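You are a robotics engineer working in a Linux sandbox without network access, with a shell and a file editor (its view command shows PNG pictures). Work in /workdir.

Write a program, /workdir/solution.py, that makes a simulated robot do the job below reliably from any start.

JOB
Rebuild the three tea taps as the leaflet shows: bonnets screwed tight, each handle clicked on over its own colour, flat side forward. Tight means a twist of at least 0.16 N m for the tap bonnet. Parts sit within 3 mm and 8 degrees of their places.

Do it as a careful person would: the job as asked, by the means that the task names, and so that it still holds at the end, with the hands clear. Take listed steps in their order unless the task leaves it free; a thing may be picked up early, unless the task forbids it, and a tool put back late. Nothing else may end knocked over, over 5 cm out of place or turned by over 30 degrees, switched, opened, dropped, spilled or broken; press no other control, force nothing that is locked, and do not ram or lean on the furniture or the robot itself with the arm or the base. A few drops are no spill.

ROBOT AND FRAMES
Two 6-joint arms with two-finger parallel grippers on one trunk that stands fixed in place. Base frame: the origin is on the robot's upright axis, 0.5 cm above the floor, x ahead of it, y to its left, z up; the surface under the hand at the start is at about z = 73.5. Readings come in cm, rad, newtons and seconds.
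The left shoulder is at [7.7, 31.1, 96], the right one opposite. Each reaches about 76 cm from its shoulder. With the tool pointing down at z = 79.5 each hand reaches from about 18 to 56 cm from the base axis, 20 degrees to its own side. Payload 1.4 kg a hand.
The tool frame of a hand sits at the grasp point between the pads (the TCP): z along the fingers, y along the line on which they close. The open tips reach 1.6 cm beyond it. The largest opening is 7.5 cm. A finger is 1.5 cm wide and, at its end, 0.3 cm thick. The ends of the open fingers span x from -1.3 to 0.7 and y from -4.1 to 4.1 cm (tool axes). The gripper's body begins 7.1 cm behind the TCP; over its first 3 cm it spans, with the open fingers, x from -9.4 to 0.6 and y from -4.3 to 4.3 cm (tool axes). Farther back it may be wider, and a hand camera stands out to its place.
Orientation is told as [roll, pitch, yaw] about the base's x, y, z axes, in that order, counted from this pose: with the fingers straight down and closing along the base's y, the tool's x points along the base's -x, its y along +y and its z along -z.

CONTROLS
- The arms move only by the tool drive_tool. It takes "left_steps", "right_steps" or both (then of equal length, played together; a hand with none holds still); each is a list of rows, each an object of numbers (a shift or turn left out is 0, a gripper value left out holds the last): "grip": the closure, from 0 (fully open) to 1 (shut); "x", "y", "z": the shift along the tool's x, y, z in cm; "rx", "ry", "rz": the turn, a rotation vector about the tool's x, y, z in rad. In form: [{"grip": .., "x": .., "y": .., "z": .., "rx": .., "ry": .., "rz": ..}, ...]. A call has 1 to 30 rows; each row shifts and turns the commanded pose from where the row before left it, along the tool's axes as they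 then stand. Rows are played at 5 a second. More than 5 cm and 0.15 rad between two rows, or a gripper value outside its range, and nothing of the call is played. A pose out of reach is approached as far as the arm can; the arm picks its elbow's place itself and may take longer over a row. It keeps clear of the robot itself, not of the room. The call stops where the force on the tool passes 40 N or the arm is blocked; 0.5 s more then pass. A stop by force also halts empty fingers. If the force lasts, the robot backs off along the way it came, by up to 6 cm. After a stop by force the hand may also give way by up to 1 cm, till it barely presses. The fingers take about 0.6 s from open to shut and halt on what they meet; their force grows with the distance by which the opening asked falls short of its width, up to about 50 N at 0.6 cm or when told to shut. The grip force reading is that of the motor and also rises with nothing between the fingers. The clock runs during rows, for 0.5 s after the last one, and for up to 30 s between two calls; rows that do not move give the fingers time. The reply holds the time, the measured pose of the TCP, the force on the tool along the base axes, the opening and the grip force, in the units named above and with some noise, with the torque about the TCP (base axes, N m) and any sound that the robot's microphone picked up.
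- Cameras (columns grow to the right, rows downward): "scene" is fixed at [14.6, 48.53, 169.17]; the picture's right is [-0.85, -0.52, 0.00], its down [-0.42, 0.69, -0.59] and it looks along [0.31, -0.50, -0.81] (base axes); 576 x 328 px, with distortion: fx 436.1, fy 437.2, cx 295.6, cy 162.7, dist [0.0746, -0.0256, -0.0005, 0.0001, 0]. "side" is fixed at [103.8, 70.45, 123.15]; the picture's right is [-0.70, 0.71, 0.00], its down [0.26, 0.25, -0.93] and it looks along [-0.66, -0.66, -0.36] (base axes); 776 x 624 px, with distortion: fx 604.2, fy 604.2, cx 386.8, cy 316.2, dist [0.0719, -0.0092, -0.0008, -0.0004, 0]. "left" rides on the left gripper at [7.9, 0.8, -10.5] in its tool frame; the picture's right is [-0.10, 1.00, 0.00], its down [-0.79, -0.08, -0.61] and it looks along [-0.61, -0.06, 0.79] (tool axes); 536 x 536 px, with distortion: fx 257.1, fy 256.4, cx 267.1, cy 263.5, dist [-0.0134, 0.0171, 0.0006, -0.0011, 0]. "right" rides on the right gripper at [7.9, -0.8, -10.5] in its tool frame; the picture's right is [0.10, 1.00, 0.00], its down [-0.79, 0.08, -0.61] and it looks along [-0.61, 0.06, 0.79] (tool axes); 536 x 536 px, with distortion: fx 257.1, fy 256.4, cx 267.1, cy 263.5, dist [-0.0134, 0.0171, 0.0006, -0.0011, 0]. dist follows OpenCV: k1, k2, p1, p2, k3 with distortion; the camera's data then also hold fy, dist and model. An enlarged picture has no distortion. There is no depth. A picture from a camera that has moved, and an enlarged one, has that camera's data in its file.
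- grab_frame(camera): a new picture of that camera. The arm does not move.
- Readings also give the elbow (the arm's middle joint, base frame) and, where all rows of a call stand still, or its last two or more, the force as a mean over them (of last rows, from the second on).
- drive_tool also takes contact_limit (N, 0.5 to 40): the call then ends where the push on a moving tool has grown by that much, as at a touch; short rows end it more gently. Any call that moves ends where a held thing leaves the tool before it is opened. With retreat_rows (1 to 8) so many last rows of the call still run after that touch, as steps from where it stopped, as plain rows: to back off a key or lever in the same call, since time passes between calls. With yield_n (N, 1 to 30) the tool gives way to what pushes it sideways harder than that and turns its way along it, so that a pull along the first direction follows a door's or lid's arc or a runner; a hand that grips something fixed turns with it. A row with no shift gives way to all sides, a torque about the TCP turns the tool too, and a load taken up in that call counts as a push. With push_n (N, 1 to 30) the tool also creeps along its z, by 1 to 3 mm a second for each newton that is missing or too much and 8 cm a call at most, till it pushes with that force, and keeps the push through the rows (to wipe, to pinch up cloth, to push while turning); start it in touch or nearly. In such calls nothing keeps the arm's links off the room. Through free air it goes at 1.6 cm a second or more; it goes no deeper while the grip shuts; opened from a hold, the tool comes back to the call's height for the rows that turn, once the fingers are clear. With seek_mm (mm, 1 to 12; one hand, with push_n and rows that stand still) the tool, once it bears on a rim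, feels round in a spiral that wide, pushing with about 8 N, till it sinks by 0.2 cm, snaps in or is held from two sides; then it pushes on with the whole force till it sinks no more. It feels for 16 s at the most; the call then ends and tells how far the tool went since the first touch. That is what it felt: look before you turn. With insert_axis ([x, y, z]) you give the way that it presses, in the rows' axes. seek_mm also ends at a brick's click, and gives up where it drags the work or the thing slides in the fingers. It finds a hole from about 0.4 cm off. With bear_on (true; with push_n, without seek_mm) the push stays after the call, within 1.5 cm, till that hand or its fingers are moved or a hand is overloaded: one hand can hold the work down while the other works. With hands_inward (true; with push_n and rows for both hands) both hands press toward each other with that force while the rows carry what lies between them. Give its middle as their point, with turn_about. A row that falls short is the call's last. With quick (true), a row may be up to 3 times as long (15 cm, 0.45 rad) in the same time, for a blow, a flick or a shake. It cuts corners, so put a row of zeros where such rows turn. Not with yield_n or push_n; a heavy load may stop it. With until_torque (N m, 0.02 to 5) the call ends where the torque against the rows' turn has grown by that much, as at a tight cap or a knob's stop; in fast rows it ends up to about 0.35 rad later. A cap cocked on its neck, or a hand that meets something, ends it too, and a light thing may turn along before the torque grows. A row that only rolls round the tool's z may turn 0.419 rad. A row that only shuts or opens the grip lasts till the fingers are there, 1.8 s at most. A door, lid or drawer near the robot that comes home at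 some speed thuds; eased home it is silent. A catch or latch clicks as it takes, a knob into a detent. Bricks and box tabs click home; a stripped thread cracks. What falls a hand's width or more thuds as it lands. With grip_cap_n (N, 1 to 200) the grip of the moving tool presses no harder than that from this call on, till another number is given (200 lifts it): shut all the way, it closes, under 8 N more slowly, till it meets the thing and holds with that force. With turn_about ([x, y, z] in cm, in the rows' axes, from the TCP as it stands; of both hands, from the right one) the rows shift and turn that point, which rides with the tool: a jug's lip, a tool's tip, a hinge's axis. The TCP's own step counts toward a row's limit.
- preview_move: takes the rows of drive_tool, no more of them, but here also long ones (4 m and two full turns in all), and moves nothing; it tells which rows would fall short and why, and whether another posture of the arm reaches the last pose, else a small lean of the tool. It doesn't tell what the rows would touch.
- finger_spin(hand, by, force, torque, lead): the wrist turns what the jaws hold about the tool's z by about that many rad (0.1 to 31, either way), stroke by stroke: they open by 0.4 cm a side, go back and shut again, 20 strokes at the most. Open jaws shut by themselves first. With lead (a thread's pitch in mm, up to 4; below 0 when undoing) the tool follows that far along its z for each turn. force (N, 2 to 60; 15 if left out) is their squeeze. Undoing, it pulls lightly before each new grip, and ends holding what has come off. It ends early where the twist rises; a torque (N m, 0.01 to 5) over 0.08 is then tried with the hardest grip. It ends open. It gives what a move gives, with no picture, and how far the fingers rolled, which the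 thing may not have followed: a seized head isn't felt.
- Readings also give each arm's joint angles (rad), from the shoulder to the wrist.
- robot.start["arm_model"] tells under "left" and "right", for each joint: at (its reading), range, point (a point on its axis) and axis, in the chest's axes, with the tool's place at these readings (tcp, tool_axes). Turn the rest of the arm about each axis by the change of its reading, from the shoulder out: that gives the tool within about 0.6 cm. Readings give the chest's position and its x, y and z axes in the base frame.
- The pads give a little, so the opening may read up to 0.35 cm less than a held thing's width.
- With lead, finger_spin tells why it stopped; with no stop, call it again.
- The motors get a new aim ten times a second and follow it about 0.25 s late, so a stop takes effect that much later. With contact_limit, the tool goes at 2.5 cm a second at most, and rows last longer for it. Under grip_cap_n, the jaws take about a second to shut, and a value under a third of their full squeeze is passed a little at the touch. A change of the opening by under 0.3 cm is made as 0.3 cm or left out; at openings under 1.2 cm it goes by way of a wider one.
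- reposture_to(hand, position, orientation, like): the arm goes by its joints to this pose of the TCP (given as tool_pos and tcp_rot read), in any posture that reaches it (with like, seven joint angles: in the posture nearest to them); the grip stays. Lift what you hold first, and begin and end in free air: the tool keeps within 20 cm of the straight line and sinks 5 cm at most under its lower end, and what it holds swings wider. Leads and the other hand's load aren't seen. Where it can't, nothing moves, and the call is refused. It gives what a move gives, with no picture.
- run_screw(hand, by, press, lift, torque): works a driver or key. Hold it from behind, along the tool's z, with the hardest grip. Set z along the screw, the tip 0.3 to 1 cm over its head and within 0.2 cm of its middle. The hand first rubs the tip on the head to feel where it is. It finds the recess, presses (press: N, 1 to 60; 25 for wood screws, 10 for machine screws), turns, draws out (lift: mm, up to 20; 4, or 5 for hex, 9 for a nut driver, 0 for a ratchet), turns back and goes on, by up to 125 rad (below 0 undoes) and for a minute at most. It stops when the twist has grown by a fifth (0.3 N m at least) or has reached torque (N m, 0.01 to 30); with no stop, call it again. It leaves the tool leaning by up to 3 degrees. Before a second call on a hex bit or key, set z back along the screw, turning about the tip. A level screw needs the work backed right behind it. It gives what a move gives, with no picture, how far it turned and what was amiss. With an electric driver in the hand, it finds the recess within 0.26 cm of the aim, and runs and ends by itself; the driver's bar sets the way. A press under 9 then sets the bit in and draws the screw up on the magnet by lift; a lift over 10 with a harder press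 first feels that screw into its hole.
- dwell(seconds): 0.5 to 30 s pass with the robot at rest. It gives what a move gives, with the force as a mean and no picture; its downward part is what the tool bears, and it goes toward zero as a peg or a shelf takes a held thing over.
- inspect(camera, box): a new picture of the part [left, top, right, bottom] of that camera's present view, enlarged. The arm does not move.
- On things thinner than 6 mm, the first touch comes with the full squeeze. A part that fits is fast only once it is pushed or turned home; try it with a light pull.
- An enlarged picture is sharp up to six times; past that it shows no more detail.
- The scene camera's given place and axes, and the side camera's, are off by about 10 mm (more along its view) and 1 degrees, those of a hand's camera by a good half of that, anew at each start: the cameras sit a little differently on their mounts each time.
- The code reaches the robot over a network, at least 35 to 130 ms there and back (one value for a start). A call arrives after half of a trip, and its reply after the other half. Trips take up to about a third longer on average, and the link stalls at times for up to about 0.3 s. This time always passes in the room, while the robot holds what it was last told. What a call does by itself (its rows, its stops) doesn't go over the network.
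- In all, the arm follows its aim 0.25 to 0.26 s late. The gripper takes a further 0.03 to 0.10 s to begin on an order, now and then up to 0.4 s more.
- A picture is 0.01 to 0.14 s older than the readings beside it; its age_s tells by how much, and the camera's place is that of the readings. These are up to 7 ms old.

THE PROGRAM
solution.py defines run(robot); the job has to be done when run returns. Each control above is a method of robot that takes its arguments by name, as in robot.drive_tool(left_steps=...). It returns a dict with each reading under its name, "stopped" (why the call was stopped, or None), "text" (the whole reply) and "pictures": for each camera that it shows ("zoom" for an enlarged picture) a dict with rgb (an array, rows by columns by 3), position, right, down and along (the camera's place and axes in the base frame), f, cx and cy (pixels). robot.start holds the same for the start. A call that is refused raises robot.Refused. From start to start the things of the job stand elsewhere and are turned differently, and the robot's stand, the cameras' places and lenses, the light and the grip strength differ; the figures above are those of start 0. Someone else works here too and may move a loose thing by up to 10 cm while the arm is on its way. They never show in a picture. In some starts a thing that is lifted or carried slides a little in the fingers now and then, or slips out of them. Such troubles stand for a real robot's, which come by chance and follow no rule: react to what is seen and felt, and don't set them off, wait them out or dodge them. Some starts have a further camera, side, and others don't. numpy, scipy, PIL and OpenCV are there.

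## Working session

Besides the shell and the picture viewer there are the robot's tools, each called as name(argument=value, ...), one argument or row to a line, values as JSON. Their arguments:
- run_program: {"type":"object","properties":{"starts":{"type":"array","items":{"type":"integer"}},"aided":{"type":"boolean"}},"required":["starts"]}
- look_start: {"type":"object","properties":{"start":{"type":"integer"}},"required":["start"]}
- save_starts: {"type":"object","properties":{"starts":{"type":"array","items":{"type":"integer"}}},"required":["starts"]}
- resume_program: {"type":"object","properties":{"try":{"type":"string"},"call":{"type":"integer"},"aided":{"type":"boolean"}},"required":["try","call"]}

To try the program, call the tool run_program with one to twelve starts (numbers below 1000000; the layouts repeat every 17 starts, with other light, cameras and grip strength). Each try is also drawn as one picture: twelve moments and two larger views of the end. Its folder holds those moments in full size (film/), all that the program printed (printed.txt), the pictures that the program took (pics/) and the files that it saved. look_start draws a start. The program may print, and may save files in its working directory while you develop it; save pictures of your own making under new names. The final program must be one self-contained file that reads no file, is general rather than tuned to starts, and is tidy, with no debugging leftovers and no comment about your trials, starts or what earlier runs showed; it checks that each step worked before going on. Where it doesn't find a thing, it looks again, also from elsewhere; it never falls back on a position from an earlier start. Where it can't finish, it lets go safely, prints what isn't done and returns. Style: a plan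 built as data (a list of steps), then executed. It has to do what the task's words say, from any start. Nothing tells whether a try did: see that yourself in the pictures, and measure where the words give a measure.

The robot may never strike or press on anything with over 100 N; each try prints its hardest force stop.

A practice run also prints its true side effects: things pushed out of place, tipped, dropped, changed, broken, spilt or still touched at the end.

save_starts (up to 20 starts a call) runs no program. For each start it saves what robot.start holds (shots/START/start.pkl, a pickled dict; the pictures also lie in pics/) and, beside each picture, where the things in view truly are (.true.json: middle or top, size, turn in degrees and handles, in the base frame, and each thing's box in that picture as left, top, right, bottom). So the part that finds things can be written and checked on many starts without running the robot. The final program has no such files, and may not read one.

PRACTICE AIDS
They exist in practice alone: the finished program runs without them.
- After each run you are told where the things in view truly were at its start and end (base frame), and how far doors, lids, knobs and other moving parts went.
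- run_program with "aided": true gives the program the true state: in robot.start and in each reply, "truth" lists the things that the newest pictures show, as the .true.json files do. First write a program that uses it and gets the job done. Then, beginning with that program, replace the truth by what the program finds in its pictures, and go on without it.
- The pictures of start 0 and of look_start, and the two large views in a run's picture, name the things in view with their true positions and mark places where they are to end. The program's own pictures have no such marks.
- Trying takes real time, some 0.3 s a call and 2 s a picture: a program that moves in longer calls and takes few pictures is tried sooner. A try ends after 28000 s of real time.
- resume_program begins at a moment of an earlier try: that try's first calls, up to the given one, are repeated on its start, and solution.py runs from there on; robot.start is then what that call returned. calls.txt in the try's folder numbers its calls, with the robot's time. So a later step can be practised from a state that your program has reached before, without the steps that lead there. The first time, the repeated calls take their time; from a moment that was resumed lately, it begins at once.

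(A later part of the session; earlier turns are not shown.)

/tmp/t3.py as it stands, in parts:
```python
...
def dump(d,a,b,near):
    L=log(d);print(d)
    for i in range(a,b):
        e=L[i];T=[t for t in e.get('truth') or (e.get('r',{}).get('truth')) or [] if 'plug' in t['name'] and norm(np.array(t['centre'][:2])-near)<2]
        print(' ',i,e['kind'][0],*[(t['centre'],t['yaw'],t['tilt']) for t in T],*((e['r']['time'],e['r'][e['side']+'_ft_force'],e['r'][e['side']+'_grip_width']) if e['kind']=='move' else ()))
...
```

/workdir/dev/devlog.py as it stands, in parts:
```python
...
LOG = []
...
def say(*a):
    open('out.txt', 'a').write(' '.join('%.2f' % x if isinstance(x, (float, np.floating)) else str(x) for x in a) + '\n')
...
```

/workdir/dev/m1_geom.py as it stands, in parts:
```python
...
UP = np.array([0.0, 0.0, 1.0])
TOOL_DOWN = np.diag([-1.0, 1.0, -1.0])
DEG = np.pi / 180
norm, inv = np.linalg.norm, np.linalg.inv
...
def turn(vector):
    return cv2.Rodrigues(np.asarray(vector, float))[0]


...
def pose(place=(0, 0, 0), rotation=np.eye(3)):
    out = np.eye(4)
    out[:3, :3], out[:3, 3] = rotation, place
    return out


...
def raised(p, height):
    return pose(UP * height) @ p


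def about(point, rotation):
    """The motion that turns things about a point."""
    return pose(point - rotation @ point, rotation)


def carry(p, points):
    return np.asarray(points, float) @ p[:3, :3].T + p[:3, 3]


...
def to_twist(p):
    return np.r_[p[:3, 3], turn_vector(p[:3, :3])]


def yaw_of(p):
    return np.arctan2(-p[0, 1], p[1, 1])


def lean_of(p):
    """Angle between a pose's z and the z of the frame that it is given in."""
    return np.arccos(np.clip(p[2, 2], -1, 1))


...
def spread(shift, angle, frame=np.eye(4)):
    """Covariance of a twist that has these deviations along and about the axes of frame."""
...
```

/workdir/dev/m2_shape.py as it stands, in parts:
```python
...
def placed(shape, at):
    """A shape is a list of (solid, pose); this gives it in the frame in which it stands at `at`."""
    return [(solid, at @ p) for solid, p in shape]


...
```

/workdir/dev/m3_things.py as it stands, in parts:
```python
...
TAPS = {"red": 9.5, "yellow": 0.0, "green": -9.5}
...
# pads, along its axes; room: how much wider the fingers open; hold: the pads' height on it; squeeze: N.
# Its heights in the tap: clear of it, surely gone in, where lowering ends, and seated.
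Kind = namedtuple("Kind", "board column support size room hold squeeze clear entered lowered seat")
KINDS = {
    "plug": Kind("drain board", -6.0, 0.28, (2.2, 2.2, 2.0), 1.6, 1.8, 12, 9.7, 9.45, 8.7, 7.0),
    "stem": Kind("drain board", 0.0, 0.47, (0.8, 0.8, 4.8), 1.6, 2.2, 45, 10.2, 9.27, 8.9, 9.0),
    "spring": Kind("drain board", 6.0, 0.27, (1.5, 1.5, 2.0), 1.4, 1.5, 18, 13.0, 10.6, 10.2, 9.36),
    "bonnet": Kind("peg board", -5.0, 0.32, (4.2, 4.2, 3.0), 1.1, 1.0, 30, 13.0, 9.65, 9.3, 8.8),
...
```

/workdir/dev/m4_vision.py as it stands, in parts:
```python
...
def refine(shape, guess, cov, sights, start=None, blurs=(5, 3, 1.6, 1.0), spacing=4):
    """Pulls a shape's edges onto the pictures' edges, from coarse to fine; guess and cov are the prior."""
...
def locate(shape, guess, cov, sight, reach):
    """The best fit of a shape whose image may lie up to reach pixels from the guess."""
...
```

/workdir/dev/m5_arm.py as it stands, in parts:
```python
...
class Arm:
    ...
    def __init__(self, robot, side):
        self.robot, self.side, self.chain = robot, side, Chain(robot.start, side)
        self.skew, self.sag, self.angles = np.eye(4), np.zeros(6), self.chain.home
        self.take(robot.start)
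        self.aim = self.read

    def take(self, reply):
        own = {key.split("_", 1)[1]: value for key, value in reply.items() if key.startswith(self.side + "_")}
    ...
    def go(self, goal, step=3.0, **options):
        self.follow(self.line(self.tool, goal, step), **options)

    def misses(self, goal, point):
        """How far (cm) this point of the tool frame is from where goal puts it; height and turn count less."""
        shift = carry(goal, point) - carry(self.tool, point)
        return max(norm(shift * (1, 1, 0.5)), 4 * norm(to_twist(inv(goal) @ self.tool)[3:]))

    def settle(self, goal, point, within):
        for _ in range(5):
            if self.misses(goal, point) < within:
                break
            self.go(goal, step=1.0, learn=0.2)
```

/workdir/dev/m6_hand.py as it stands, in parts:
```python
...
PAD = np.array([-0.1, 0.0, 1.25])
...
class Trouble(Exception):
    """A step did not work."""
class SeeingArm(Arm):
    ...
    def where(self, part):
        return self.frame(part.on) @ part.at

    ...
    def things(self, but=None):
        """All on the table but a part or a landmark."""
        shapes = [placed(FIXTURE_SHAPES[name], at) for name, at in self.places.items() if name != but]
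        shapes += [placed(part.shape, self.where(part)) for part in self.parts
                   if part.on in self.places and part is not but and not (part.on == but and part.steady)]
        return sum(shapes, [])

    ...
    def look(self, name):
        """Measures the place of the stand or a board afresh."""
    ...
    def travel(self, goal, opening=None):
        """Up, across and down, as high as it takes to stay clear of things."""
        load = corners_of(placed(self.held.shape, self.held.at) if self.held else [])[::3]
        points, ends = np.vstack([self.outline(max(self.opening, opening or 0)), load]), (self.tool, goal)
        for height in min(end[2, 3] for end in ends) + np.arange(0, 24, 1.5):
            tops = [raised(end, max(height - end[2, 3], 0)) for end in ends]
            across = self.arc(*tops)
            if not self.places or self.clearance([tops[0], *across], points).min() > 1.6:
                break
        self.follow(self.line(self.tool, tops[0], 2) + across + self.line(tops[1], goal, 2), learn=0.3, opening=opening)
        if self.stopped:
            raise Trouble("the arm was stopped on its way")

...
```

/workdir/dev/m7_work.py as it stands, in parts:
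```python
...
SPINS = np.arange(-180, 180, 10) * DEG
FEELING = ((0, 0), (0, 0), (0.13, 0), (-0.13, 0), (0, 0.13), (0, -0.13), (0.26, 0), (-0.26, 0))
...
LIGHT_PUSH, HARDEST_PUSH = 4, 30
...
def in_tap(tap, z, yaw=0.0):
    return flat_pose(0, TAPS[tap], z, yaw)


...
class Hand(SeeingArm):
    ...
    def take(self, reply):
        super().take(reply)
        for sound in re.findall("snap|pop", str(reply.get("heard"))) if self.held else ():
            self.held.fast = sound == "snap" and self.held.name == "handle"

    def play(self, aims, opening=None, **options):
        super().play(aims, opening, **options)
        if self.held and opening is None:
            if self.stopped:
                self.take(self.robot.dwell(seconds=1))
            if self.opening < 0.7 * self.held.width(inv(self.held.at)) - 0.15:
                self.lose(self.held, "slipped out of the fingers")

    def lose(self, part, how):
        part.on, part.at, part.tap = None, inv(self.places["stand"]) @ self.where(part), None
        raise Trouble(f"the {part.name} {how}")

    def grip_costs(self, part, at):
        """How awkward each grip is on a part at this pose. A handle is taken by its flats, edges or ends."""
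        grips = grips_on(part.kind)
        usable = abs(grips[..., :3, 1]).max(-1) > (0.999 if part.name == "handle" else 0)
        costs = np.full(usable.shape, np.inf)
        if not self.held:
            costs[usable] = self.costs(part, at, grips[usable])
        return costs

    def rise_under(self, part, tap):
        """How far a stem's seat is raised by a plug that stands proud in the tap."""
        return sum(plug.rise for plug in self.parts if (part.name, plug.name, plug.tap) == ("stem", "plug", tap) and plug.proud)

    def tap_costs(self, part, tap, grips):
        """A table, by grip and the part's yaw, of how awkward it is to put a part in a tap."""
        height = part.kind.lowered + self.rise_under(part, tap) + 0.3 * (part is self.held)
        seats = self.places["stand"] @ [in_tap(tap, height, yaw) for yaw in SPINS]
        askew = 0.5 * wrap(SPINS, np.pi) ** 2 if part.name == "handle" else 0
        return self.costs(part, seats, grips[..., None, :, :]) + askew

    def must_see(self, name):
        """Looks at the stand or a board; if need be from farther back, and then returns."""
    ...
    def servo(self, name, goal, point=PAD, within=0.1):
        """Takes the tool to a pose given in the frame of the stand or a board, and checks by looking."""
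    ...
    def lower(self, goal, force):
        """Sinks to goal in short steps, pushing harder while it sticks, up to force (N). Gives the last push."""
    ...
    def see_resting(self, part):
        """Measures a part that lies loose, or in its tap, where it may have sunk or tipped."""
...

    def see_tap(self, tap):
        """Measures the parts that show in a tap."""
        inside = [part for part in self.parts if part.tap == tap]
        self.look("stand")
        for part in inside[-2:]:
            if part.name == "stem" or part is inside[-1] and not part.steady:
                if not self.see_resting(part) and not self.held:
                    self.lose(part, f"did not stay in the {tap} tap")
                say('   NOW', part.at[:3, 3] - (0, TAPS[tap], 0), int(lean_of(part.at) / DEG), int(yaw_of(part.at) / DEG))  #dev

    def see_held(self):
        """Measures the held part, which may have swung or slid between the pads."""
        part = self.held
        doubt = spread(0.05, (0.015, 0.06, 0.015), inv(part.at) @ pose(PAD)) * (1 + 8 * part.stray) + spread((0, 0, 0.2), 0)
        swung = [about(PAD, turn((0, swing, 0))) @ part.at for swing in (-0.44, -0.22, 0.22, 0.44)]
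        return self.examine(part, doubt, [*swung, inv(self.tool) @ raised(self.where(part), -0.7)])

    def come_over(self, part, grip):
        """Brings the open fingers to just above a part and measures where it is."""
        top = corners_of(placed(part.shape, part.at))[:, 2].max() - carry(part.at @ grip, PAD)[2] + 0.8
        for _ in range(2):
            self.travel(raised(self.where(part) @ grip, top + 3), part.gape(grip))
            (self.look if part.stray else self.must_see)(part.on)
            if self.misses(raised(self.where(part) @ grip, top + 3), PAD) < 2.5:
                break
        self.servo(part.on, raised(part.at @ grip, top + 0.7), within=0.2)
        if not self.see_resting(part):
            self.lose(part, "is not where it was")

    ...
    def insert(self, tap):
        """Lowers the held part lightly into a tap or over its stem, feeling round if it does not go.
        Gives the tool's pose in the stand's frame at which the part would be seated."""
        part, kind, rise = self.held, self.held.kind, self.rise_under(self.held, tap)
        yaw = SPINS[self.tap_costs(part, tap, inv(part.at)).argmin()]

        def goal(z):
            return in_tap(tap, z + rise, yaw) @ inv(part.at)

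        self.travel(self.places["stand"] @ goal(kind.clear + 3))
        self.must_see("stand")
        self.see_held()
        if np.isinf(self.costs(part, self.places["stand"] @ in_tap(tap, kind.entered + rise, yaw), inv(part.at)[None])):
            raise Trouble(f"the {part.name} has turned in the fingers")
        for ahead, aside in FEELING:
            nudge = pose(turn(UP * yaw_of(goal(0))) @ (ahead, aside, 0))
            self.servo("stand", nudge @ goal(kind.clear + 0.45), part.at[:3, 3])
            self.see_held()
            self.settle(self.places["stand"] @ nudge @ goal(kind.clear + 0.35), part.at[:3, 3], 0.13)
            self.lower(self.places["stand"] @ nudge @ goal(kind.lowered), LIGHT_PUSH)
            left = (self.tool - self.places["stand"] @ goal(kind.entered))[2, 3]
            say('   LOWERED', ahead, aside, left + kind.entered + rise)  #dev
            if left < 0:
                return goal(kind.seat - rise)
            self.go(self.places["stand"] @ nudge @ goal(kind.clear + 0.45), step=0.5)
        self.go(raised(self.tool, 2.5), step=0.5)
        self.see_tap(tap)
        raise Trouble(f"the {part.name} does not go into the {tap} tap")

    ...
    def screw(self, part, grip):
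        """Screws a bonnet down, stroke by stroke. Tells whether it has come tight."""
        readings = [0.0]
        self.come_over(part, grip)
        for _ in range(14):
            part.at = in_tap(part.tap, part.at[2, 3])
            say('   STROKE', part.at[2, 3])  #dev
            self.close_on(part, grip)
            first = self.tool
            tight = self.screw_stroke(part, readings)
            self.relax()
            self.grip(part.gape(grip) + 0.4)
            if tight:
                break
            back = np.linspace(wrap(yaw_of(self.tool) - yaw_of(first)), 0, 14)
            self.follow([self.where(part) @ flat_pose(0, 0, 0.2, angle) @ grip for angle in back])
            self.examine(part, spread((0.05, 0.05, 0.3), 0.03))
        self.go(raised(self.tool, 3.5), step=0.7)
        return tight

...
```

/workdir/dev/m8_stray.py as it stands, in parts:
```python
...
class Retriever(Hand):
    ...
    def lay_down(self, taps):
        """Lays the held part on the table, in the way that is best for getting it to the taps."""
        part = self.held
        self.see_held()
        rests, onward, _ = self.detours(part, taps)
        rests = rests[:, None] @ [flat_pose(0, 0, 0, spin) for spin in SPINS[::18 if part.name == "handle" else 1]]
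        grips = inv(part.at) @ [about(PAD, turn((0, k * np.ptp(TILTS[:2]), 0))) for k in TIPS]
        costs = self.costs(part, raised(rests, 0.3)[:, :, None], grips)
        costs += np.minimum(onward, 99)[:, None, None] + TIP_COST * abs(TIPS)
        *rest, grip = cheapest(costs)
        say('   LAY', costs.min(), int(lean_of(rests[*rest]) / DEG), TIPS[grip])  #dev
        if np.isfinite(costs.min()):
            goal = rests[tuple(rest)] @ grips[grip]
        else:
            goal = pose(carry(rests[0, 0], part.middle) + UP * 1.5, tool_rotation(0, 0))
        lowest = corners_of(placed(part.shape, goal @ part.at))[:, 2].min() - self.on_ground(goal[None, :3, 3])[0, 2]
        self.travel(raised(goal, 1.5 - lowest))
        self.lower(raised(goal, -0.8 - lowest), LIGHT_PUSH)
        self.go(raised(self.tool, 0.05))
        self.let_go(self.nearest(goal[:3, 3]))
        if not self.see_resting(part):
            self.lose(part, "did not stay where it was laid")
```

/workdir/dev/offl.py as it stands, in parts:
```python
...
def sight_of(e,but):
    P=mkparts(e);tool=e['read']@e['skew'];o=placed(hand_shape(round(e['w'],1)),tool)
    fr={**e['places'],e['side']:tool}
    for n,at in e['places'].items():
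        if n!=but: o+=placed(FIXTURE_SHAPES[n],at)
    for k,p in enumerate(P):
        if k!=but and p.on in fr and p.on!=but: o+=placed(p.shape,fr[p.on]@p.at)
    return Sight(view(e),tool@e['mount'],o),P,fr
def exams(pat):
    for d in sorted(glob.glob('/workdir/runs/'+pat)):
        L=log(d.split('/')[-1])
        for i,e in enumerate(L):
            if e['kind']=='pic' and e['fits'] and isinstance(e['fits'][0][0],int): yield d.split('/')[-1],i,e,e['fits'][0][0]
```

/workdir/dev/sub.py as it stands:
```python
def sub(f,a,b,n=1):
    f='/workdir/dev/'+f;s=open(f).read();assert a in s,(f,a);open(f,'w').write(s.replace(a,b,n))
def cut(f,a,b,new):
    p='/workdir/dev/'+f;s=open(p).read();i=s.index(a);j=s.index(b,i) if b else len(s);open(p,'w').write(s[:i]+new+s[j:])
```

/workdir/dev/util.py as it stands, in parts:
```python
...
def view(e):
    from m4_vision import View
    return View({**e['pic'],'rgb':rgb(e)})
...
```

```bash
cd /workdir && ls dev runs | head -150 && cat dev/devlog.py dev/offl.py dev/sub.py dev/x6.py dev/rec.py && cat dev/m0* 2>/dev/null; head -20 solution.py
```

```text
dev:
ba.py
base0.py
bias.py
brief.py
build.py
cover.py
devlog.py
dry.py
fling.py
gone.py
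lag.py
m1_geom.py
m2_shape.py
m3_things.py
m4_vision.py
m5_arm.py
m6_hand.py
m7_work.py
m8_stray.py
m9_job.py
offl.py
old
pm.py
rec.py
stands.py
sub.py
track.py
util.py
v.py
x1.py
x2.py
x3.py
x4.py
x5.py
x6.py
x7.py

runs:
002_start0
003_start11
004_start4
005_start0
006_start0
006_start17
006_start34
007_start0
007_start13
008_start0
008_start11
008_start3
009_start0
010_start0
010_start17
010_start34
011_start0
011_start1
011_start12
011_start15
011_start3
011_start34
012_start2
012_start4
012_start5
012_start6
013_start2
013_start5
013_start6
014_start2
014_start4
014_start5
014_start6
015_start0
015_start5
015_start6
016_start102
016_start103
016_start104
016_start105
016_start106
016_start107
017_start103
017_start104
017_start106
018_start103
018_start104
018_start105
018_start106
019_start103
019_start104
019_start108
020_start103
020_start109
020_start110
021_start111
021_start112
021_start113
021_start114
021_start115
021_start116
022_start111
022_start112
022_start113
022_start114
022_start115
022_start116
023_start117
023_start118
023_start119
023_start120
023_start121
023_start122
023_start123
023_start124
023_start125
023_start126
023_start127
023_start128
024_start120
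024_start122
024_start125
024_start129
024_start130
024_start131
025_start120
import pickle as _pk, time as _tm
np.set_printoptions(precision=2, suppress=True, linewidth=200)
LOG = []
BUDGET = 2800
SNAPS = {}
RESUME = None
def say(*a):
    open('out.txt', 'a').write(' '.join('%.2f' % x if isinstance(x, (float, np.floating)) else str(x) for x in a) + '\n')
class Budget(BaseException): pass
def note_move(arm, reply):
    if not hasattr(arm, 'aim'): return
    if len(LOG) > BUDGET: raise Budget()
    r = {a: b for a, b in reply.items() if a not in ('pictures', 'text')}
    LOG.append(dict(kind='move', side=arm.side, aim=arm.aim, read=arm.posture, skew=arm.skew, q=arm.angles, sag=arm.sag, r=r))
    if r.get('heard') or r['stopped']: say('   !!', len(LOG) - 1, r['time'], r['stopped'], r.get('heard'))
def _pack(reply):
    p = dict(list(reply['pictures'].values())[0]); p['rgb'] = cv2.imencode('.jpg', np.asarray(p['rgb']), [cv2.IMWRITE_JPEG_QUALITY, 95, cv2.IMWRITE_JPEG_SAMPLING_FACTOR, cv2.IMWRITE_JPEG_SAMPLING_FACTOR_444])[1]
    return p
def note_pic(arm, reply, **k):
    LOG.append(dict(kind='pic', side=arm.side, pic=_pack(reply), read=arm.posture, skew=arm.skew, w=arm.opening, truth=reply.get('truth'), **k))
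def save_log():
    _pk.dump(LOG, open('log.pkl', 'wb')); _pk.dump(SNAPS, open('snaps.pkl', 'wb'))
    say('END calls', len(LOG), 'cpu', _tm.process_time())
def note_fit(what, fit):
    next(e for e in LOG[::-1] if e['kind'] == 'pic')['fits'].append((what, fit.pose, fit.support))
def true_near(part, at):
    T = [t for t in next(e for e in LOG[::-1] if e['kind'] == 'pic')['truth'] or [] if part.name in t['name']]
    if not T: return ''
    c = carry(at, part.middle); t = min(T, key=lambda t: norm(c - t['centre']))
    return 'TRUE %s tilt %s yaw %s d %s' % (t['centre'], t['tilt'], t['yaw'], (c - t['centre']).round(1))
def note_step(job, step, attempt):
    say('STEP', PLAN.index(step), 'call', len(LOG), *step, 'attempt', attempt)
    SNAPS[len(LOG)] = _pk.dumps((PLAN.index(step), [{**vars(p), "kind": 0} for p in job.parts], [{k: v for k, v in vars(h).items() if k not in ('robot', 'parts', 'wide', 'chain')} for h in job.hands],
        {k: ({c: {**p, 'rgb': np.shape(p['rgb'])} for c, p in v.items()} if k == 'pictures' else v) for k, v in job.robot.start.items()}))
def dev_skip(job, step):
    global RESUME
    if not RESUME: return False
    if PLAN.index(step) < RESUME[0]: return True
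    for p, d in zip(job.parts, RESUME[1]): vars(p).update({**d, 'kind': p.kind})
    for h, d in zip(job.hands, RESUME[2]): vars(h).update(d)
    RESUME = None
def dev_scene(job):
    for h in job.hands: h.park(); h.stand_at(16, 54, 100, 65, 0)
    for cam in ('scene', 'side'):
        if cam not in job.robot.start['pictures']: continue
        v = View(job.robot.start['pictures'][cam])
        for y in (-30, 0, 30):
            px = v.project(carry(inv(v.stated), [(x, y + d, 74) for x in (30, 72) for d in (-17, 17)]))
            r = job.robot.inspect(camera=cam, box=[int(e) for e in (*np.maximum(px.min(0), 0), *np.minimum(px.max(0), v.size))])
            LOG.append(dict(kind='scene', cam=cam, y=y, pic=_pack(r), truth=r.get('truth'), places=dict(job.hands[0].places), parts=[(p.name, p.on, p.at, p.colour) for p in job.parts]))
    say('SCENE', len(LOG) - 1)
    for h in job.hands: h.stand_at(30, 33, 97, 0, 20)
def dev_lost(job, part):
    if not getattr(part, 'noted', 0):
        part.noted = 1; say('LOST', part.name, part.at[:3, 3]); dev_scene(job)
        for h in job.hands:
            for spot in ((38, 26, 96, 0, 10), (36, 6, 96, -10, 10)):
                h.stand_at(*spot, 0); h.look('stand')
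            h.park()
    return False
import sys;sys.path.insert(0,'/workdir/dev')
from v import *
def sight_of(e,but):
    P=mkparts(e);tool=e['read']@e['skew'];o=placed(hand_shape(round(e['w'],1)),tool)
    fr={**e['places'],e['side']:tool}
    for n,at in e['places'].items():
        if n!=but: o+=placed(FIXTURE_SHAPES[n],at)
    for k,p in enumerate(P):
        if k!=but and p.on in fr and p.on!=but: o+=placed(p.shape,fr[p.on]@p.at)
    return Sight(view(e),tool@e['mount'],o),P,fr
def exams(pat):
    for d in sorted(glob.glob('/workdir/runs/'+pat)):
        L=log(d.split('/')[-1])
        for i,e in enumerate(L):
            if e['kind']=='pic' and e['fits'] and isinstance(e['fits'][0][0],int): yield d.split('/')[-1],i,e,e['fits'][0][0]
def sub(f,a,b,n=1):
    f='/workdir/dev/'+f;s=open(f).read();assert a in s,(f,a);open(f,'w').write(s.replace(a,b,n))
def cut(f,a,b,new):
    p='/workdir/dev/'+f;s=open(p).read();i=s.index(a);j=s.index(b,i) if b else len(s);open(p,'w').write(s[:i]+new+s[j:])
# experiment: open the fingers on the way, to practise recovery
BUDGET = 3600
_rng = np.random.default_rng()
_play, _pick = Hand.play, Hand.pick
_drops = {n: int(_rng.integers(3)) for n in KINDS}
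_drops2 = {n: int(_rng.integers(6)) for n in KINDS}
_count = {n: -1 for n in KINDS}
def pick(self, part, grip):
    fresh = not part.stray and not part.tap
    _pick(self, part, grip)
    if fresh:
        _count[part.name] += 1
        self.armed = _count[part.name] in (_drops[part.name], _drops2[part.name])
def play(self, aims, opening=None, **options):
    if getattr(self, 'armed', 0) and self.held:
        self.armed = False
        k = max(1, int(len(aims) * _rng.uniform(0, 0.65)))
        _play(self, aims[:k], opening, **options)
        say('   DROP', len(LOG), self.held.name, k, len(aims), carry(inv(self.places['stand']) @ self.tool, PAD))
        Arm.play(self, aims[k:k + 1], self.opening + 1.0)
        Arm.play(self, [self.aim] * 3, 0.0)
        self.lose(self.held, 'was dropped on purpose')
    _play(self, aims, opening, **options)
Hand.play, Hand.pick = play, pick
"""rec.py RUNGLOB: compact story of steps with trouble"""
import sys,re,glob
for d in sorted(glob.glob('/workdir/runs/'+sys.argv[1])):
    print('==',d[-3:]);line='';bad=0;ns=0
    def flush():
        if bad: print(re.sub(' +',' ',line)[:int(sys.argv[2]) if len(sys.argv)>2 else 900])
    for l in open(d+'/out.txt'):
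        w=l.replace('[',' ').replace(']',' ').split()
        if not w: continue
        if w[0]=='STEP':
            if w[8]=='0': flush();line=f'{w[3]} {w[4]} {w[5]} {w[6][0]}:';bad=0
        elif w[0]=='DROP': line+=' DROP(%d,%d,%d)'%tuple(round(float(x)) for x in w[-3:])
        elif w[0]=='TROUBLE':
            bad=1
            if 'purpose' not in l: line+=' <%s %s>'%(w[1],' '.join(x for x in w[2:] if x not in('the','tap','in','is','red','green','yellow','into','it','was','of')))
        elif w[0]=='SEARCH': line+=' ?'+w[1][:3];ns=0
        elif w[0]=='SCAN':
            ns+=1
            try: e=max(abs(float(x)) for x in w[4:7])
            except Exception: e=-1
            last=' [%d@%s %s %s°%s]'%(ns,w[1],w[2][1:],w[3],' FALSE' if e>1.5 else '')
            if 0<=e<1.5: line+=last;last=''
        elif w[0]=='EASIEST':
            if ns and last: line+=last
            ns=0
            if bad and w[5]!='inf': line+=' %s%s/%s/%s'%(w[1][0],w[2],w[3],w[5][:3])
        elif w[0]=='LAY': line+=' LAY%s/%s/%s'%(w[1][:3],w[2],w[3])
        elif w[0]=='!!' and 'force' in l: line+=' FORCE'+w[1]
        elif w[0]=='!!' and 'thud' in l: line+=' thud'+w[1]
        elif w[0]=='NOW' and int(w[4])>4: line+=' now%s/%s°'%(w[3],w[4])
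    flush()
import contextlib
import functools
import itertools
import re
from collections import namedtuple

import cv2
import numpy as np
from scipy.spatial import ConvexHull
from scipy.spatial.transform import Rotation

# ---------------------------------------------------------------- poses
# A pose is a 4 x 4 matrix, a twist is (shift, rotation vector); lengths are in cm.

UP = np.array([0.0, 0.0, 1.0])
TOOL_DOWN = np.diag([-1.0, 1.0, -1.0])
DEG = np.pi / 180
norm, inv = np.linalg.norm, np.linalg.inv
```

```bash
cd /workdir && cat dev/x7.py | head -40; cat dev/v.py; cat dev/cover.py dev/dry.py
```

```text
def run(robot):
    job = Job(robot); h = job.hands[0]
    def probe(tag):
        D = []
        for p in ((34, 18, 92, 0, 25), (44, -2, 90, -30, 35), (38, 26, 96, 10, 20), (44, -2, 95, -30, 25)):
            for dz in (0, -2, 0):
                h.play([pose((p[0], p[1], p[2] + dz), tool_rotation(p[3] * DEG, p[4] * DEG))])
                D.append(np.r_[(h.aim - h.read)[:3, 3], turn_vector(h.aim[:3, :3] @ h.read[:3, :3].T) / DEG])
        print(tag, np.mean(D, 0))
    probe('first'); probe('again')
    for n in range(3):
        h.aim = h.aim @ from_twist(np.array([.5, -.5, .5, .02, .02, -.02]))
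        if n == 0: probe('off')
        goal = h.read if n < 2 else raised(h.read, 2)
        like = np.insert(h.angles, 2, 0)
        r = robot.reposture_to(hand='left', position=goal[:3, 3].tolist(), orientation=Rotation.from_matrix(goal[:3, :3] @ TOOL_DOWN).as_euler('xyz').tolist(), like=like.tolist())
        if n == 0: print(r['text'][:500])
        h.take(r); h.aim = goal
        print('moved', to_twist(inv(goal) @ h.read) * [1, 1, 1, 57, 57, 57], r['stopped'])
        probe('after')
"""v.py run idx... [-h H] [-c cols] [-n]: pictures of a log with their fits"""
import sys;sys.path.insert(0,'/workdir/dev')
from util import *
from m4_vision import *
def mkparts(e):
    P=[]
    for n,on,at,c in e['parts']:
        p=Part(n,on,at);p.colour=c;P.append(p)
    return P
def draw(e,plain=False):
    v=view(e);im=v.rgb.copy();tool=e['read']@e['skew'];cam=tool@e['mount'];P=mkparts(e)
    H=placed(hand_shape(round(e['w'],1)),tool)
    for what,at,sup in ([] if plain else e['fits']):
        sh=P[what].shape if isinstance(what,int) else FIXTURE_SHAPES[what]+[s for p in P if p.on==what for s in placed(p.shape,p.at)]
        overlay(v,sh,at,cam,H,im=im,spacing=7)
    if not plain: overlay(v,hand_shape(e['w']),tool,cam,col=(255,255,0),im=im,spacing=9)
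    return im
if __name__=='__main__':
    a=sys.argv[1:];o={}
    for k in('-h','-c'):
        if k in a: i=a.index(k);o[k]=int(a[i+1]);del a[i:i+2]
    plain='-n' in a;a=[x for x in a if x!='-n']
    ims=[];lab=[]
    for x in a:
        if '_' in x: L=log(x);continue
        i=int(x)
        while L[i]['kind']!='pic': i+=1
        ims.append(draw(L[i],plain));lab.append(i)
    show(ims,cols=o.get('-c',4),labels=lab,h=o.get('-h',360))
"""coverage of the regrasp planner for random fallen parts"""
import sys,pickle,time;sys.path.insert(0,'/workdir');sys.path.insert(0,'/workdir/dev')
from dry import *
rng=np.random.default_rng(int(sys.argv[1]));N=int(sys.argv[2])
for name in KINDS:
    res=[];t0=time.time()
    job=mk(int(rng.integers(17)));part=next(p for p in job.parts if p.name==name);tap='red' if name in('plug','stem','spring') else 'green'
    part.colour=tap if name=='handle' else 'any'
    h=job.hands[0];a=h.where(part)[:3,3];b=carry(h.places['stand'],(0,0,0))
    g=grips_on(part.kind)[:,:18:9]
    D={k:np.tile(k.putting_costs(part,[tap],g).repeat(9,axis=1),2) for k in job.hands};t1=time.time()
    E={k:k.detours(part,[tap]) for k in job.hands};t2=time.time()
    print(name,'rests',E[h][1].reshape(-1,12).round(0).tolist())
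    for n in range(N):
        s=a+(b-a)*rng.uniform(0,1.2)+rng.normal(0,4,3)*(1,1,0)
        R=[r for r in part.rests([rng.uniform(-3.14,3.14)]) if r[2,2]<.9]
        W=pose(h.on_ground(s[None])[0])@R[rng.integers(len(R))]
        part.on=None
        if distance_to(h.things(),carry(W,part.middle)[None])<.55: continue
        part.on='stand';part.at=inv(h.places['stand'])@W
        C={k:k.grip_costs(part,W) for k in job.hands}
        d=min((C[k]+D[k]).min() for k in C);e=min((C[k]+E[k][2]).min() for k in C);e2=min((C[k]+E[k][2])[:-2].min() for k in C)
        res.append('d%.0f'%d if d<99 else ('r%.0f'%e+('E' if e2>99 else '')) if e<99 else 'X(%d,%d)'%tuple(part.at[:2,3]))
    print('  ',' '.join(res),'| %.1f %.1f'%(t1-t0,t2-t1))
"""dry run of the grip planning on all layouts: worst cost, overhang, distance to the kitchen roll"""
import sys,pickle,time;sys.path.insert(0,'/workdir')
import solution as S
from solution import *
S.say=lambda *a:None
LY=pickle.load(open('/workdir/tmp/layouts.pkl','rb'))
class R: pass
def mk(s):
    r=R();r.start=pickle.load(open(f'/workdir/shots/{s}/start.pkl','rb'));job=Job(r)
    for h in job.hands: h.places=dict(LY[s]);h.park=lambda:None
    for p,c in zip(job.parts[12:],('green','red','yellow')): p.colour=c
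    return job
def roll_gap(h,T):
    p=carry(inv(h.places['stand'])@T,h.outline(4));return np.maximum(norm(p[:,:2]-(9.4,50),axis=1)-5.5,p[:,2]-23).min()
if __name__=='__main__':
  for s in map(int,sys.argv[1:]):
    job=mk(s);out=[];t0=time.time();W=[];C=[]
    S.say=lambda *a:C.append(a[-1]) if 'EASIEST' in a[0] else None
    for step in PLAN:
        if step.action not in('fit','seat'): continue
        def pick(h):
            def f(part,grip):
                T=h.where(part)@grip;W.append((h.overhang(T[None])[0],roll_gap(h,T),180-lean_of(T)/DEG));part.on,part.at=h.side,inv(grip)
            return f
        for h in job.hands: h.pick=pick(h)
        h=job.fetch(step.part,step.tap,[step.tap]) if step.action=='fit' else job.fetch('stem',step.tap,TAPS);p=h.held
        if step.action=='fit': p.on,p.tap,p.at='stand',step.tap,in_tap(step.tap,p.kind.seat)
    W=np.array(W);print(s,'over',W[:,0].round().astype(int),'roll %.1f'%W[:,1].min(),'tilt',W[:,2].max().round(),'cost',max(C).round(2))
```

```bash
cd /workdir && cat > tmp/e1.py <<'EOF'
import sys;sys.path.insert(0,'/workdir/dev')
from sub import *
sub('m5_arm.py','''        self.take(robot.start)
        self.aim = self.read
''','''        self.take(robot.start)
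        self.aim, self.adrift = self.read, False
''')
sub('m5_arm.py','''                self.aim = self.read
                break
''','''                self.aim, self.adrift = self.read, True
                break

    def regain_aim(self):
        """A stop leaves the commanded pose unknown. Going by the joints to where the tool is sets it anew."""
        here, rotation = self.read, Rotation.from_matrix(self.read[:3, :3] @ TOOL_DOWN)
        with contextlib.suppress(self.robot.Refused):
            self.take(self.robot.reposture_to(hand=self.side, position=here[:3, 3].tolist(),
                                              orientation=rotation.as_euler("xyz").tolist(),
                                              like=np.insert(self.angles, 2, 0).tolist()))
            self.aim, self.adrift = here, bool(self.stopped)
            say('   REGAIN', len(LOG) - 1, to_twist(inv(here) @ self.read) * [1, 1, 1, 57, 57, 57])  #dev
''')
sub('m6_hand.py','''        """Up, across and down, as high as it takes to stay clear of things."""
''','''        """Up, across and down, as high as it takes to stay clear of things."""
        if self.adrift:
            self.regain_aim()
''')
sub('m3_things.py','''where lowering ends, and seated.
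Kind = namedtuple("Kind", "board column support size room hold squeeze clear entered lowered seat")''','''the lowest while it is held, and seated.
Kind = namedtuple("Kind", "board column support size room hold squeeze clear entered lowest seat")''')
sub('m3_things.py','9.7, 9.45, 8.7, 7.0)','9.7, 9.45, 8.9, 7.0)')
sub('m3_things.py','10.2, 9.27, 8.9, 9.0)','10.2, 9.27, 8.7, 9.0)')
sub('m3_things.py','13.0, 10.6, 10.2, 9.36)','13.0, 10.6, 9.0, 9.36)')
sub('m7_work.py','part.kind.lowered + self.rise_under(part, tap) + 0.3 * (part is self.held)','part.kind.lowest + self.rise_under(part, tap) + 0.15 * (part is self.held)')
EOF
python3 tmp/e1.py && cat > tmp/p1.py <<'EOF'
import sys;sys.path.insert(0,'/workdir/dev')
from offl import *
n=0
for run,i,e,k in exams('024_start129'):
    if e['parts'][k][0]=='plug':
        print([t for t in e['truth'] if 'plug' in t['name']][0]);break
EOF
python3 tmp/p1.py; grep -h "LOWERED" runs/02[23]*/out.txt | awk '{print $4}' | sort -n | uniq -c | awk '{printf "%s:%s ",$2,$1}'
```

```text
{'name': 'rubber seat plug', 'centre': [52.2, 29.7, 76.0], 'size': [2.3, 2.3, 2.0], 'yaw': -102.0, 'tilt': 0, 'foot_top_z': [75.0, 77.0]}
8.58:1 8.70:1 8.72:1 8.74:1 8.76:1 8.79:1 8.82:1 8.84:1 8.85:3 8.86:1 8.87:2 8.88:5 8.89:3 8.90:4 8.91:5 8.92:3 8.93:4 8.94:9 8.95:5 8.96:5 8.97:8 8.98:3 8.99:2 9.00:2 9.01:1 9.02:1 9.03:1 9.04:1 9.05:2 9.06:2 9.08:1 9.09:4 9.10:3 9.11:2 9.12:7 9.13:3 9.14:2 9.15:2 9.16:1 9.17:2 9.18:1 9.19:1 9.21:1 9.23:1 9.27:2 9.28:1 9.29:1 9.30:6 9.31:3 9.32:5 9.33:2 9.34:3 9.35:9 9.36:7 9.37:7 9.38:3 9.39:1 9.40:1 9.41:2 9.42:2 9.46:2 9.47:1 9.48:1 9.52:1 9.53:1 9.55:1 9.59:2 9.60:3 9.62:1 9.64:1 9.65:1 9.67:1 9.71:1 9.72:1 9.75:1 9.76:2 9.77:1 9.80:1 9.84:1 9.85:2 9.86:1 9.92:2 9.93:1 9.94:2 9.95:3 9.98:1 10.00:2 10.02:1 10.03:1 10.05:1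 10.06:1 10.08:1 10.10:1 10.11:1 10.12:3 10.13:1 10.14:1 10.16:3 10.17:2 10.18:1 10.21:1 10.22:2 10.23:1 10.24:3 10.25:2 10.26:3 10.27:2 10.73:1 10.77:1 10.83:1 10.87:1 10.91:1 11.00:1 11.01:2 11.04:3 11.06:3 11.07:2 11.08:2 11.10:4 11.11:2 11.12:6 11.13:5 11.14:3 11.15:4 11.16:5 11.17:4 11.19:1 11.20:2 11.24:1 11.66:1 11.68:1 11.73:1 11.74:1 11.80:2 11.81:1 11.83:4 11.84:3 11.85:2 11.86:2 11.87:4 11.88:4 11.89:8 11.90:5 11.91:6 11.92:6 11.93:5 12.19:1 12.27:1 12.31:1 12.65:1 12.88:1 12.91:1 13.23:1 13.25:1 13.27:1 13.29:1 13.31:1 13.32:1 13.34:1 13.35:1 13.39:1 
```

```bash
cd /workdir && cat > tmp/e2.py <<'EOF'
import sys;sys.path.insert(0,'/workdir/dev')
from sub import *
cut('m7_work.py','''        yaw = SPINS[self.tap_costs(part, tap, inv(part.at)).argmin()]''','''        self.go(raised(self.tool, 2.5), step=0.5)''','''        spin = self.tap_costs(part, tap, inv(part.at)).argmin()

        def goal(z):
            return in_tap(tap, z + rise, SPINS[spin]) @ inv(part.at)

        def check_grip():
            self.see_held()
            if np.isinf(self.tap_costs(part, tap, inv(part.at))[spin]):
                raise Trouble(f"the {part.name} has moved in the fingers")

        self.travel(self.places["stand"] @ goal(kind.clear + 3))
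        self.must_see("stand")
        check_grip()
        for ahead, aside in FEELING:
            nudge = pose(turn(UP * yaw_of(goal(0))) @ (ahead, aside, 0))
            self.servo("stand", nudge @ goal(kind.clear + 0.45), part.at[:3, 3])
            check_grip()
            stand = self.places["stand"] @ nudge
            if self.settle(stand @ goal(kind.clear + 0.35), part.at[:3, 3], 0.13) < 0.35:
                self.lower(stand @ goal(kind.entered - 0.4), LIGHT_PUSH)
            say('   LOWERED', ahead, aside, (self.tool - stand @ goal(0))[2, 3] + rise)  #dev
            if (self.tool - stand @ goal(kind.entered))[2, 3] < 0:
                return goal(kind.seat - rise)
            self.go(stand @ goal(kind.clear + 0.45), step=0.5)
            if self.adrift:
                break
''')
sub('m5_arm.py','''    def settle(self, goal, point, within):
''','''    def settle(self, goal, point, within):
        """Closes in on a pose. Gives the miss that is left."""
''')
sub('m5_arm.py','''            self.go(goal, step=1.0, learn=0.2)''','''            self.go(goal, step=1.0, learn=0.2)
        return self.misses(goal, point)''')
sub('m7_work.py','''            if tight:
                break''','''            if tight or self.adrift:
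                break''')
cut('m7_work.py','''    def lose(self, part, how):''','''    def grip_costs''','''    def lose(self, how, *parts):
        """Notes parts as lost, and where they were last."""
        for part in parts:
            part.on, part.at, part.tap = None, inv(self.places["stand"]) @ self.where(part), None
        if parts:
            raise Trouble(f"the {parts[0].name} {how}")

''')
sub('m7_work.py','self.lose(self.held, "slipped out of the fingers")','self.lose("slipped out of the fingers", self.held)')
sub('m7_work.py','self.lose(part, "is not where it was")','self.lose("is not where it was", part)')
sub('m8_stray.py','self.lose(part, "did not stay where it was laid")','self.lose("did not stay where it was laid", part)')
sub('x6.py',"self.lose(self.held, 'was dropped on purpose')","self.lose('was dropped on purpose', self.held)")
cut('m7_work.py','''    def see_tap(self, tap):''','''    def see_held''','''    def see_tap(self, tap):
        """Measures the parts that show in a tap, from the top down."""
        self.look("stand")
        gone = []
        for part in [part for part in reversed(self.parts) if part.tap == tap]:
            if part.fast and part.name != "handle":
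                break
            if not (self.see_resting(part) or self.held):
                gone.append(part)
                continue
            say('   NOW', part.at[:3, 3] - (0, TAPS[tap], 0), int(lean_of(part.at) / DEG), int(yaw_of(part.at) / DEG))  #dev
            if part.name != "spring":
                break
        self.lose(f"did not stay in the {tap} tap", *gone)

''')
EOF
python3 tmp/e2.py && python3 dev/build.py dev && cat > tmp/p1.py <<'EOF'
import sys;sys.path.insert(0,'/workdir/dev')
from offl import *
from m6_hand import PAD
F=about(np.array([0,0,1.]),turn((np.pi,0,0)))
for run,i,e,k in exams(sys.argv[1]):
    n,on,at,_=e['parts'][k]
    if n!='plug' or 'scan' in e: continue
    s,P,fr=sight_of(e,k);W=e['fits'][0][1];c=carry(W,(0,0,1))
    T=[t for t in e['truth'] or [] if 'plug' in t['name']]
    if not T: continue
    t=min(T,key=lambda t:norm(c-t['centre']))
    if t['tilt']<30 and lean_of(W)<.5: continue
    sh=P[k].shape
    if on==e['side']: sh=placed(sh,inv(at)@np.diag([1,min(e['w']+.13,2.3)/2.3,1,1])@at)
    R=[refine(sh,G,spread(.1,.06,pose((0,0,1))),[s],blurs=(3,2,1.2,.8)) for G in (W,W@F)]
    print(run[-3:],i,on[:5],'lean',int(lean_of(W)/DEG),'true',t['tilt'],'d %.1f'%norm(c-t['centre']),' '.join('%.2f/%d'%(r.support,r.count) for r in R))
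EOF
OMP_NUM_THREADS=1 python3 tmp/p1.py '02[0-4]*'
```

```text
109 51 stand lean 51 true 0 d 0.9 0.56/133 0.14/200
114 68 stand lean 29 true 2 d 9.8 0.22/162 0.18/95
125 81 drain lean 90 true 90 d 0.4 0.83/100 0.37/136
125 124 drain lean 90 true 90 d 0.3 0.83/208 0.20/289
125 130 left lean 90 true 90 d 0.3 0.85/173 0.09/294
125 143 drain lean 94 true 94 d 0.6 0.74/202 0.17/289
125 148 drain lean 93 true 94 d 0.8 0.78/176 0.54/176
129 43 drain lean 177 true 0 d 0.2 0.86/98 0.80/133
129 72 stand lean 179 true 0 d 0.3 0.77/90 0.73/135
129 152 drain lean 176 true 0 d 0.3 0.46/204 0.36/308
129 162 left lean 177 true 1 d 0.2 0.37/147 0.41/177
129 173 drain lean 93 true 94 d 0.1 0.49/170 0.39/220
129 179 drain lean 92 true 94 d 0.4 0.43/172 0.78/174
129 187 left lean 9 true 173 d 0.4 0.54/148 0.29/269
129 191 left lean 0 true 163 d 0.6 0.55/145 0.31/268
129 203 stand lean 0 true 162 d 1.5 0.62/56 0.00/22
129 208 stand lean 179 true 0 d 0.5 0.53/208 0.18/312
129 214 left lean 176 true 0 d 0.3 0.39/159 0.48/197
129 226 drain lean 94 true 94 d 0.6 0.44/164 0.38/215
129 231 drain lean 101 true 94 d 0.4 0.46/151 0.30/214
129 245 left lean 17 true 166 d 0.5 0.56/136 0.29/245
129 253 left lean 0 true 149 d 0.5 0.50/102 0.25/200
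129 265 stand lean 27 true 146 d 0.6 0.53/119 0.61/110
129 277 stand lean 31 true 146 d 0.4 0.53/200 0.82/121
129 289 left lean 2 true 167 d 0.3 0.32/211 0.23/152
129 292 left lean 18 true 167 d 0.3 0.26/151 0.23/242
129 305 stand lean 42 true 138 d 0.2 0.34/224 0.86/127
129 318 stand lean 41 true 138 d 0.5 0.42/216 0.78/135
129 331 left lean 3 true 176 d 0.4 0.26/230 0.19/160
129 334 left lean 2 true 177 d 0.3 0.31/234 0.52/147
129 348 stand lean 14 true 165 d 0.4 0.54/188 0.79/110
129 359 stand lean 14 true 165 d 0.5 0.43/214 0.32/116
129 368 left lean 2 true 178 d 0.5 0.21/224 0.16/152
129 371 left lean 2 true 178 d 0.5 0.25/226 0.12/148
129 384 stand lean 2 true 178 d 0.4 0.49/199 0.78/122
129 499 stand lean 0 true 180 d 0.4 0.48/187 0.30/94
129 611 stand lean 1 true 178 d 0.4 0.48/189 0.30/95
129 706 stand lean 0 true 180 d 0.4 0.47/185 0.29/89
129 800 stand lean 0 true 180 d 0.4 0.46/178 0.26/89
129 897 stand lean 5 true 179 d 0.2 0.36/184 0.85/90
129 992 stand lean 0 true 180 d 0.4 0.46/172 0.16/74
129 1345 stand lean 0 true 175 d 0.4 0.83/37 0.60/42
129 1587 stand lean 11 true 173 d 0.4 0.59/127 0.79/114
129 1599 stand lean 6 true 173 d 0.6 0.35/218 0.40/120
129 1610 right lean 15 true 179 d 0.5 0.24/229 0.16/152
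129 1613 right lean 6 true 179 d 0.5 0.22/227 0.68/145
129 1625 stand lean 0 true 179 d 0.7 0.35/221 0.79/132
129 1867 stand lean 0 true 180 d 0.2 0.44/234 0.32/119
129 2096 stand lean 19 true 174 d 0.3 0.50/122 0.79/114
131 83 drain lean 178 true 0 d 0.1 0.84/90 0.78/131
131 126 drain lean 179 true 0 d 0.5 0.57/200 0.20/300
131 135 left lean 178 true 0 d 0.5 0.44/156 0.79/176
131 148 stand lean 93 true 90 d 0.3 0.53/164 0.62/213
131 153 stand lean 93 true 90 d 0.2 0.50/170 0.73/168
131 162 left lean 0 true 176 d 0.6 0.62/131 0.70/150
131 165 left lean 0 true 177 d 0.6 0.61/133 0.66/152
131 177 stand lean 2 true 177 d 0.9 0.49/220 0.43/111
131 366 stand lean 5 true 180 d 0.6 0.43/187 0.83/102
131 477 stand lean 0 true 179 d 0.7 0.47/180 0.27/92
131 579 stand lean 0 true 180 d 0.8 0.45/177 0.25/90
131 676 stand lean 5 true 179 d 0.6 0.41/180 0.83/96
131 778 stand lean 0 true 179 d 0.8 0.45/175 0.26/86
```

```bash
cd /workdir && cat > tmp/p1.py <<'EOF'
import sys;sys.path.insert(0,'/workdir/dev')
from offl import *
from m6_hand import PAD
F=about(np.array([0,0,1.]),turn((np.pi,0,0)))
OUT=[]
for run,i,e,k in exams(sys.argv[1]):
    n,on,at,_=e['parts'][k]
    if n!='plug' or 'scan' in e: continue
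    s,P,fr=sight_of(e,k);W=e['fits'][0][1];c=carry(W,(0,0,1))
    T=[t for t in e['truth'] or [] if 'plug' in t['name']]
    if not T: continue
    t=min(T,key=lambda t:norm(c-t['centre']))
    if norm(c-t['centre'])>1.6: continue
    R=[]
    for G in (W,W@F):
        sh=P[k].shape;a=inv(fr[on])@G
        if on==e['side']: sh=placed(sh,inv(a)@np.diag([1,min(e['w']+.13,2.3)/2.3,1,1])@a)
        R.append(locate(sh,G,spread(.2,.1,pose((0,0,1))),s,.4*s.view.f/norm((W-s.camera)[:3,3])))
    OUT.append((run[-3:],i,'held' if on==e['side'] else on[:5],int(lean_of(W)/DEG),t['tilt'],[(round(r.support,2),r.count) for r in R]))
pickle.dump(OUT,open(sys.argv[2],'wb'))
EOF
export OMP_NUM_THREADS=1; (python3 tmp/p1.py '024*' tmp/fl1.pkl & python3 tmp/p1.py '023*' tmp/fl2.pkl; wait); python3 - <<'EOF'
import pickle,numpy as np
O=pickle.load(open('/workdir/tmp/fl1.pkl','rb'))+pickle.load(open('/workdir/tmp/fl2.pkl','rb'))
for b in (.3,.4,.5):
  print('base',b)
  for on in ('held','drain','stand'):
    good=[];bad=[]
    for r,i,o,l,t,R in O:
        if o!=on or 60<t<120: continue
        m=round((R[1][0]-b)*R[1][1]-(R[0][0]-b)*R[0][1])
        (good if abs(l-t)<90 else bad).append(m)
    print(on,'right',len(good),sorted(good)[-12:],'wrong',sorted(bad))
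for o in O:
    if 60<o[4]<120: print(o)
EOF
```

```text
base 0.3
held right 100 [-9, -7, -5, -5, -2, 3, 4, 5, 5, 5, 6, 7] wrong [-38, -32, -23, -23, -20, 15, 19, 49, 51, 54, 57, 63, 64, 66, 67, 74, 75]
drain right 57 [-11, -11, -10, -9, -8, -7, -7, -6, -4, -4, 1, 2] wrong [12, 16, 32, 53]
stand right 52 [-9, -8, -6, -6, -6, -5, -5, 3, 9, 15, 16, 16] wrong [-25, -3, 9, 12, 13, 17, 17, 19, 21, 24, 29, 30, 30, 31, 31, 31, 33, 37, 38, 38, 39, 40, 40, 49, 54, 57, 57, 66]
base 0.4
held right 100 [-1, 0, 3, 3, 7, 12, 12, 13, 13, 13, 14, 14] wrong [-50, -43, -35, -34, -20, 13, 17, 42, 47, 60, 62, 66, 72, 74, 75, 75, 83]
drain right 57 [-5, -4, -3, -2, 0, 0, 0, 1, 1, 2, 7, 8] wrong [8, 11, 27, 46]
stand right 52 [-6, -5, -4, -1, -1, 1, 2, 9, 13, 15, 21, 23] wrong [-22, -4, 13, 14, 17, 20, 21, 25, 28, 32, 32, 38, 38, 39, 40, 41, 41, 46, 47, 47, 48, 48, 49, 49, 58, 65, 66, 76]
base 0.5
held right 100 [8, 8, 11, 11, 16, 20, 20, 20, 21, 21, 22, 22] wrong [-62, -55, -46, -45, -21, 11, 16, 34, 39, 60, 70, 75, 77, 81, 83, 83, 91]
drain right 57 [2, 2, 3, 5, 6, 7, 7, 7, 8, 9, 13, 14] wrong [5, 7, 22, 40]
stand right 52 [0, 0, 2, 5, 7, 7, 9, 11, 16, 22, 27, 29] wrong [-18, -4, 8, 15, 22, 25, 31, 33, 33, 36, 41, 42, 47, 47, 47, 48, 50, 52, 55, 56, 56, 56, 58, 58, 67, 74, 75, 85]
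('125', 81, 'drain', 90, 90, [(0.83, 100), (0.47, 110)])
('125', 124, 'drain', 90, 90, [(0.83, 208), (0.29, 303)])
('125', 130, 'held', 90, 90, [(0.85, 173), (0.47, 276)])
('125', 143, 'drain', 94, 94, [(0.74, 202), (0.42, 285)])
('125', 148, 'drain', 93, 94, [(0.78, 176), (0.54, 176)])
('129', 173, 'drain', 93, 94, [(0.49, 170), (0.77, 168)])
('129', 179, 'drain', 92, 94, [(0.43, 172), (0.78, 174)])
('129', 226, 'drain', 94, 94, [(0.44, 164), (0.37, 215)])
('129', 231, 'drain', 101, 94, [(0.47, 154), (0.75, 161)])
('131', 148, 'stand', 93, 90, [(0.53, 164), (0.62, 213)])
('131', 153, 'stand', 93, 90, [(0.5, 170), (0.73, 168)])
```

```bash
cd /workdir && python3 dev/v.py 024_start129 43 152 162 173 179 187 348 499 024_start131 83 126 148 162 -n -h 260 -c 6
```

```text
(no output)
```

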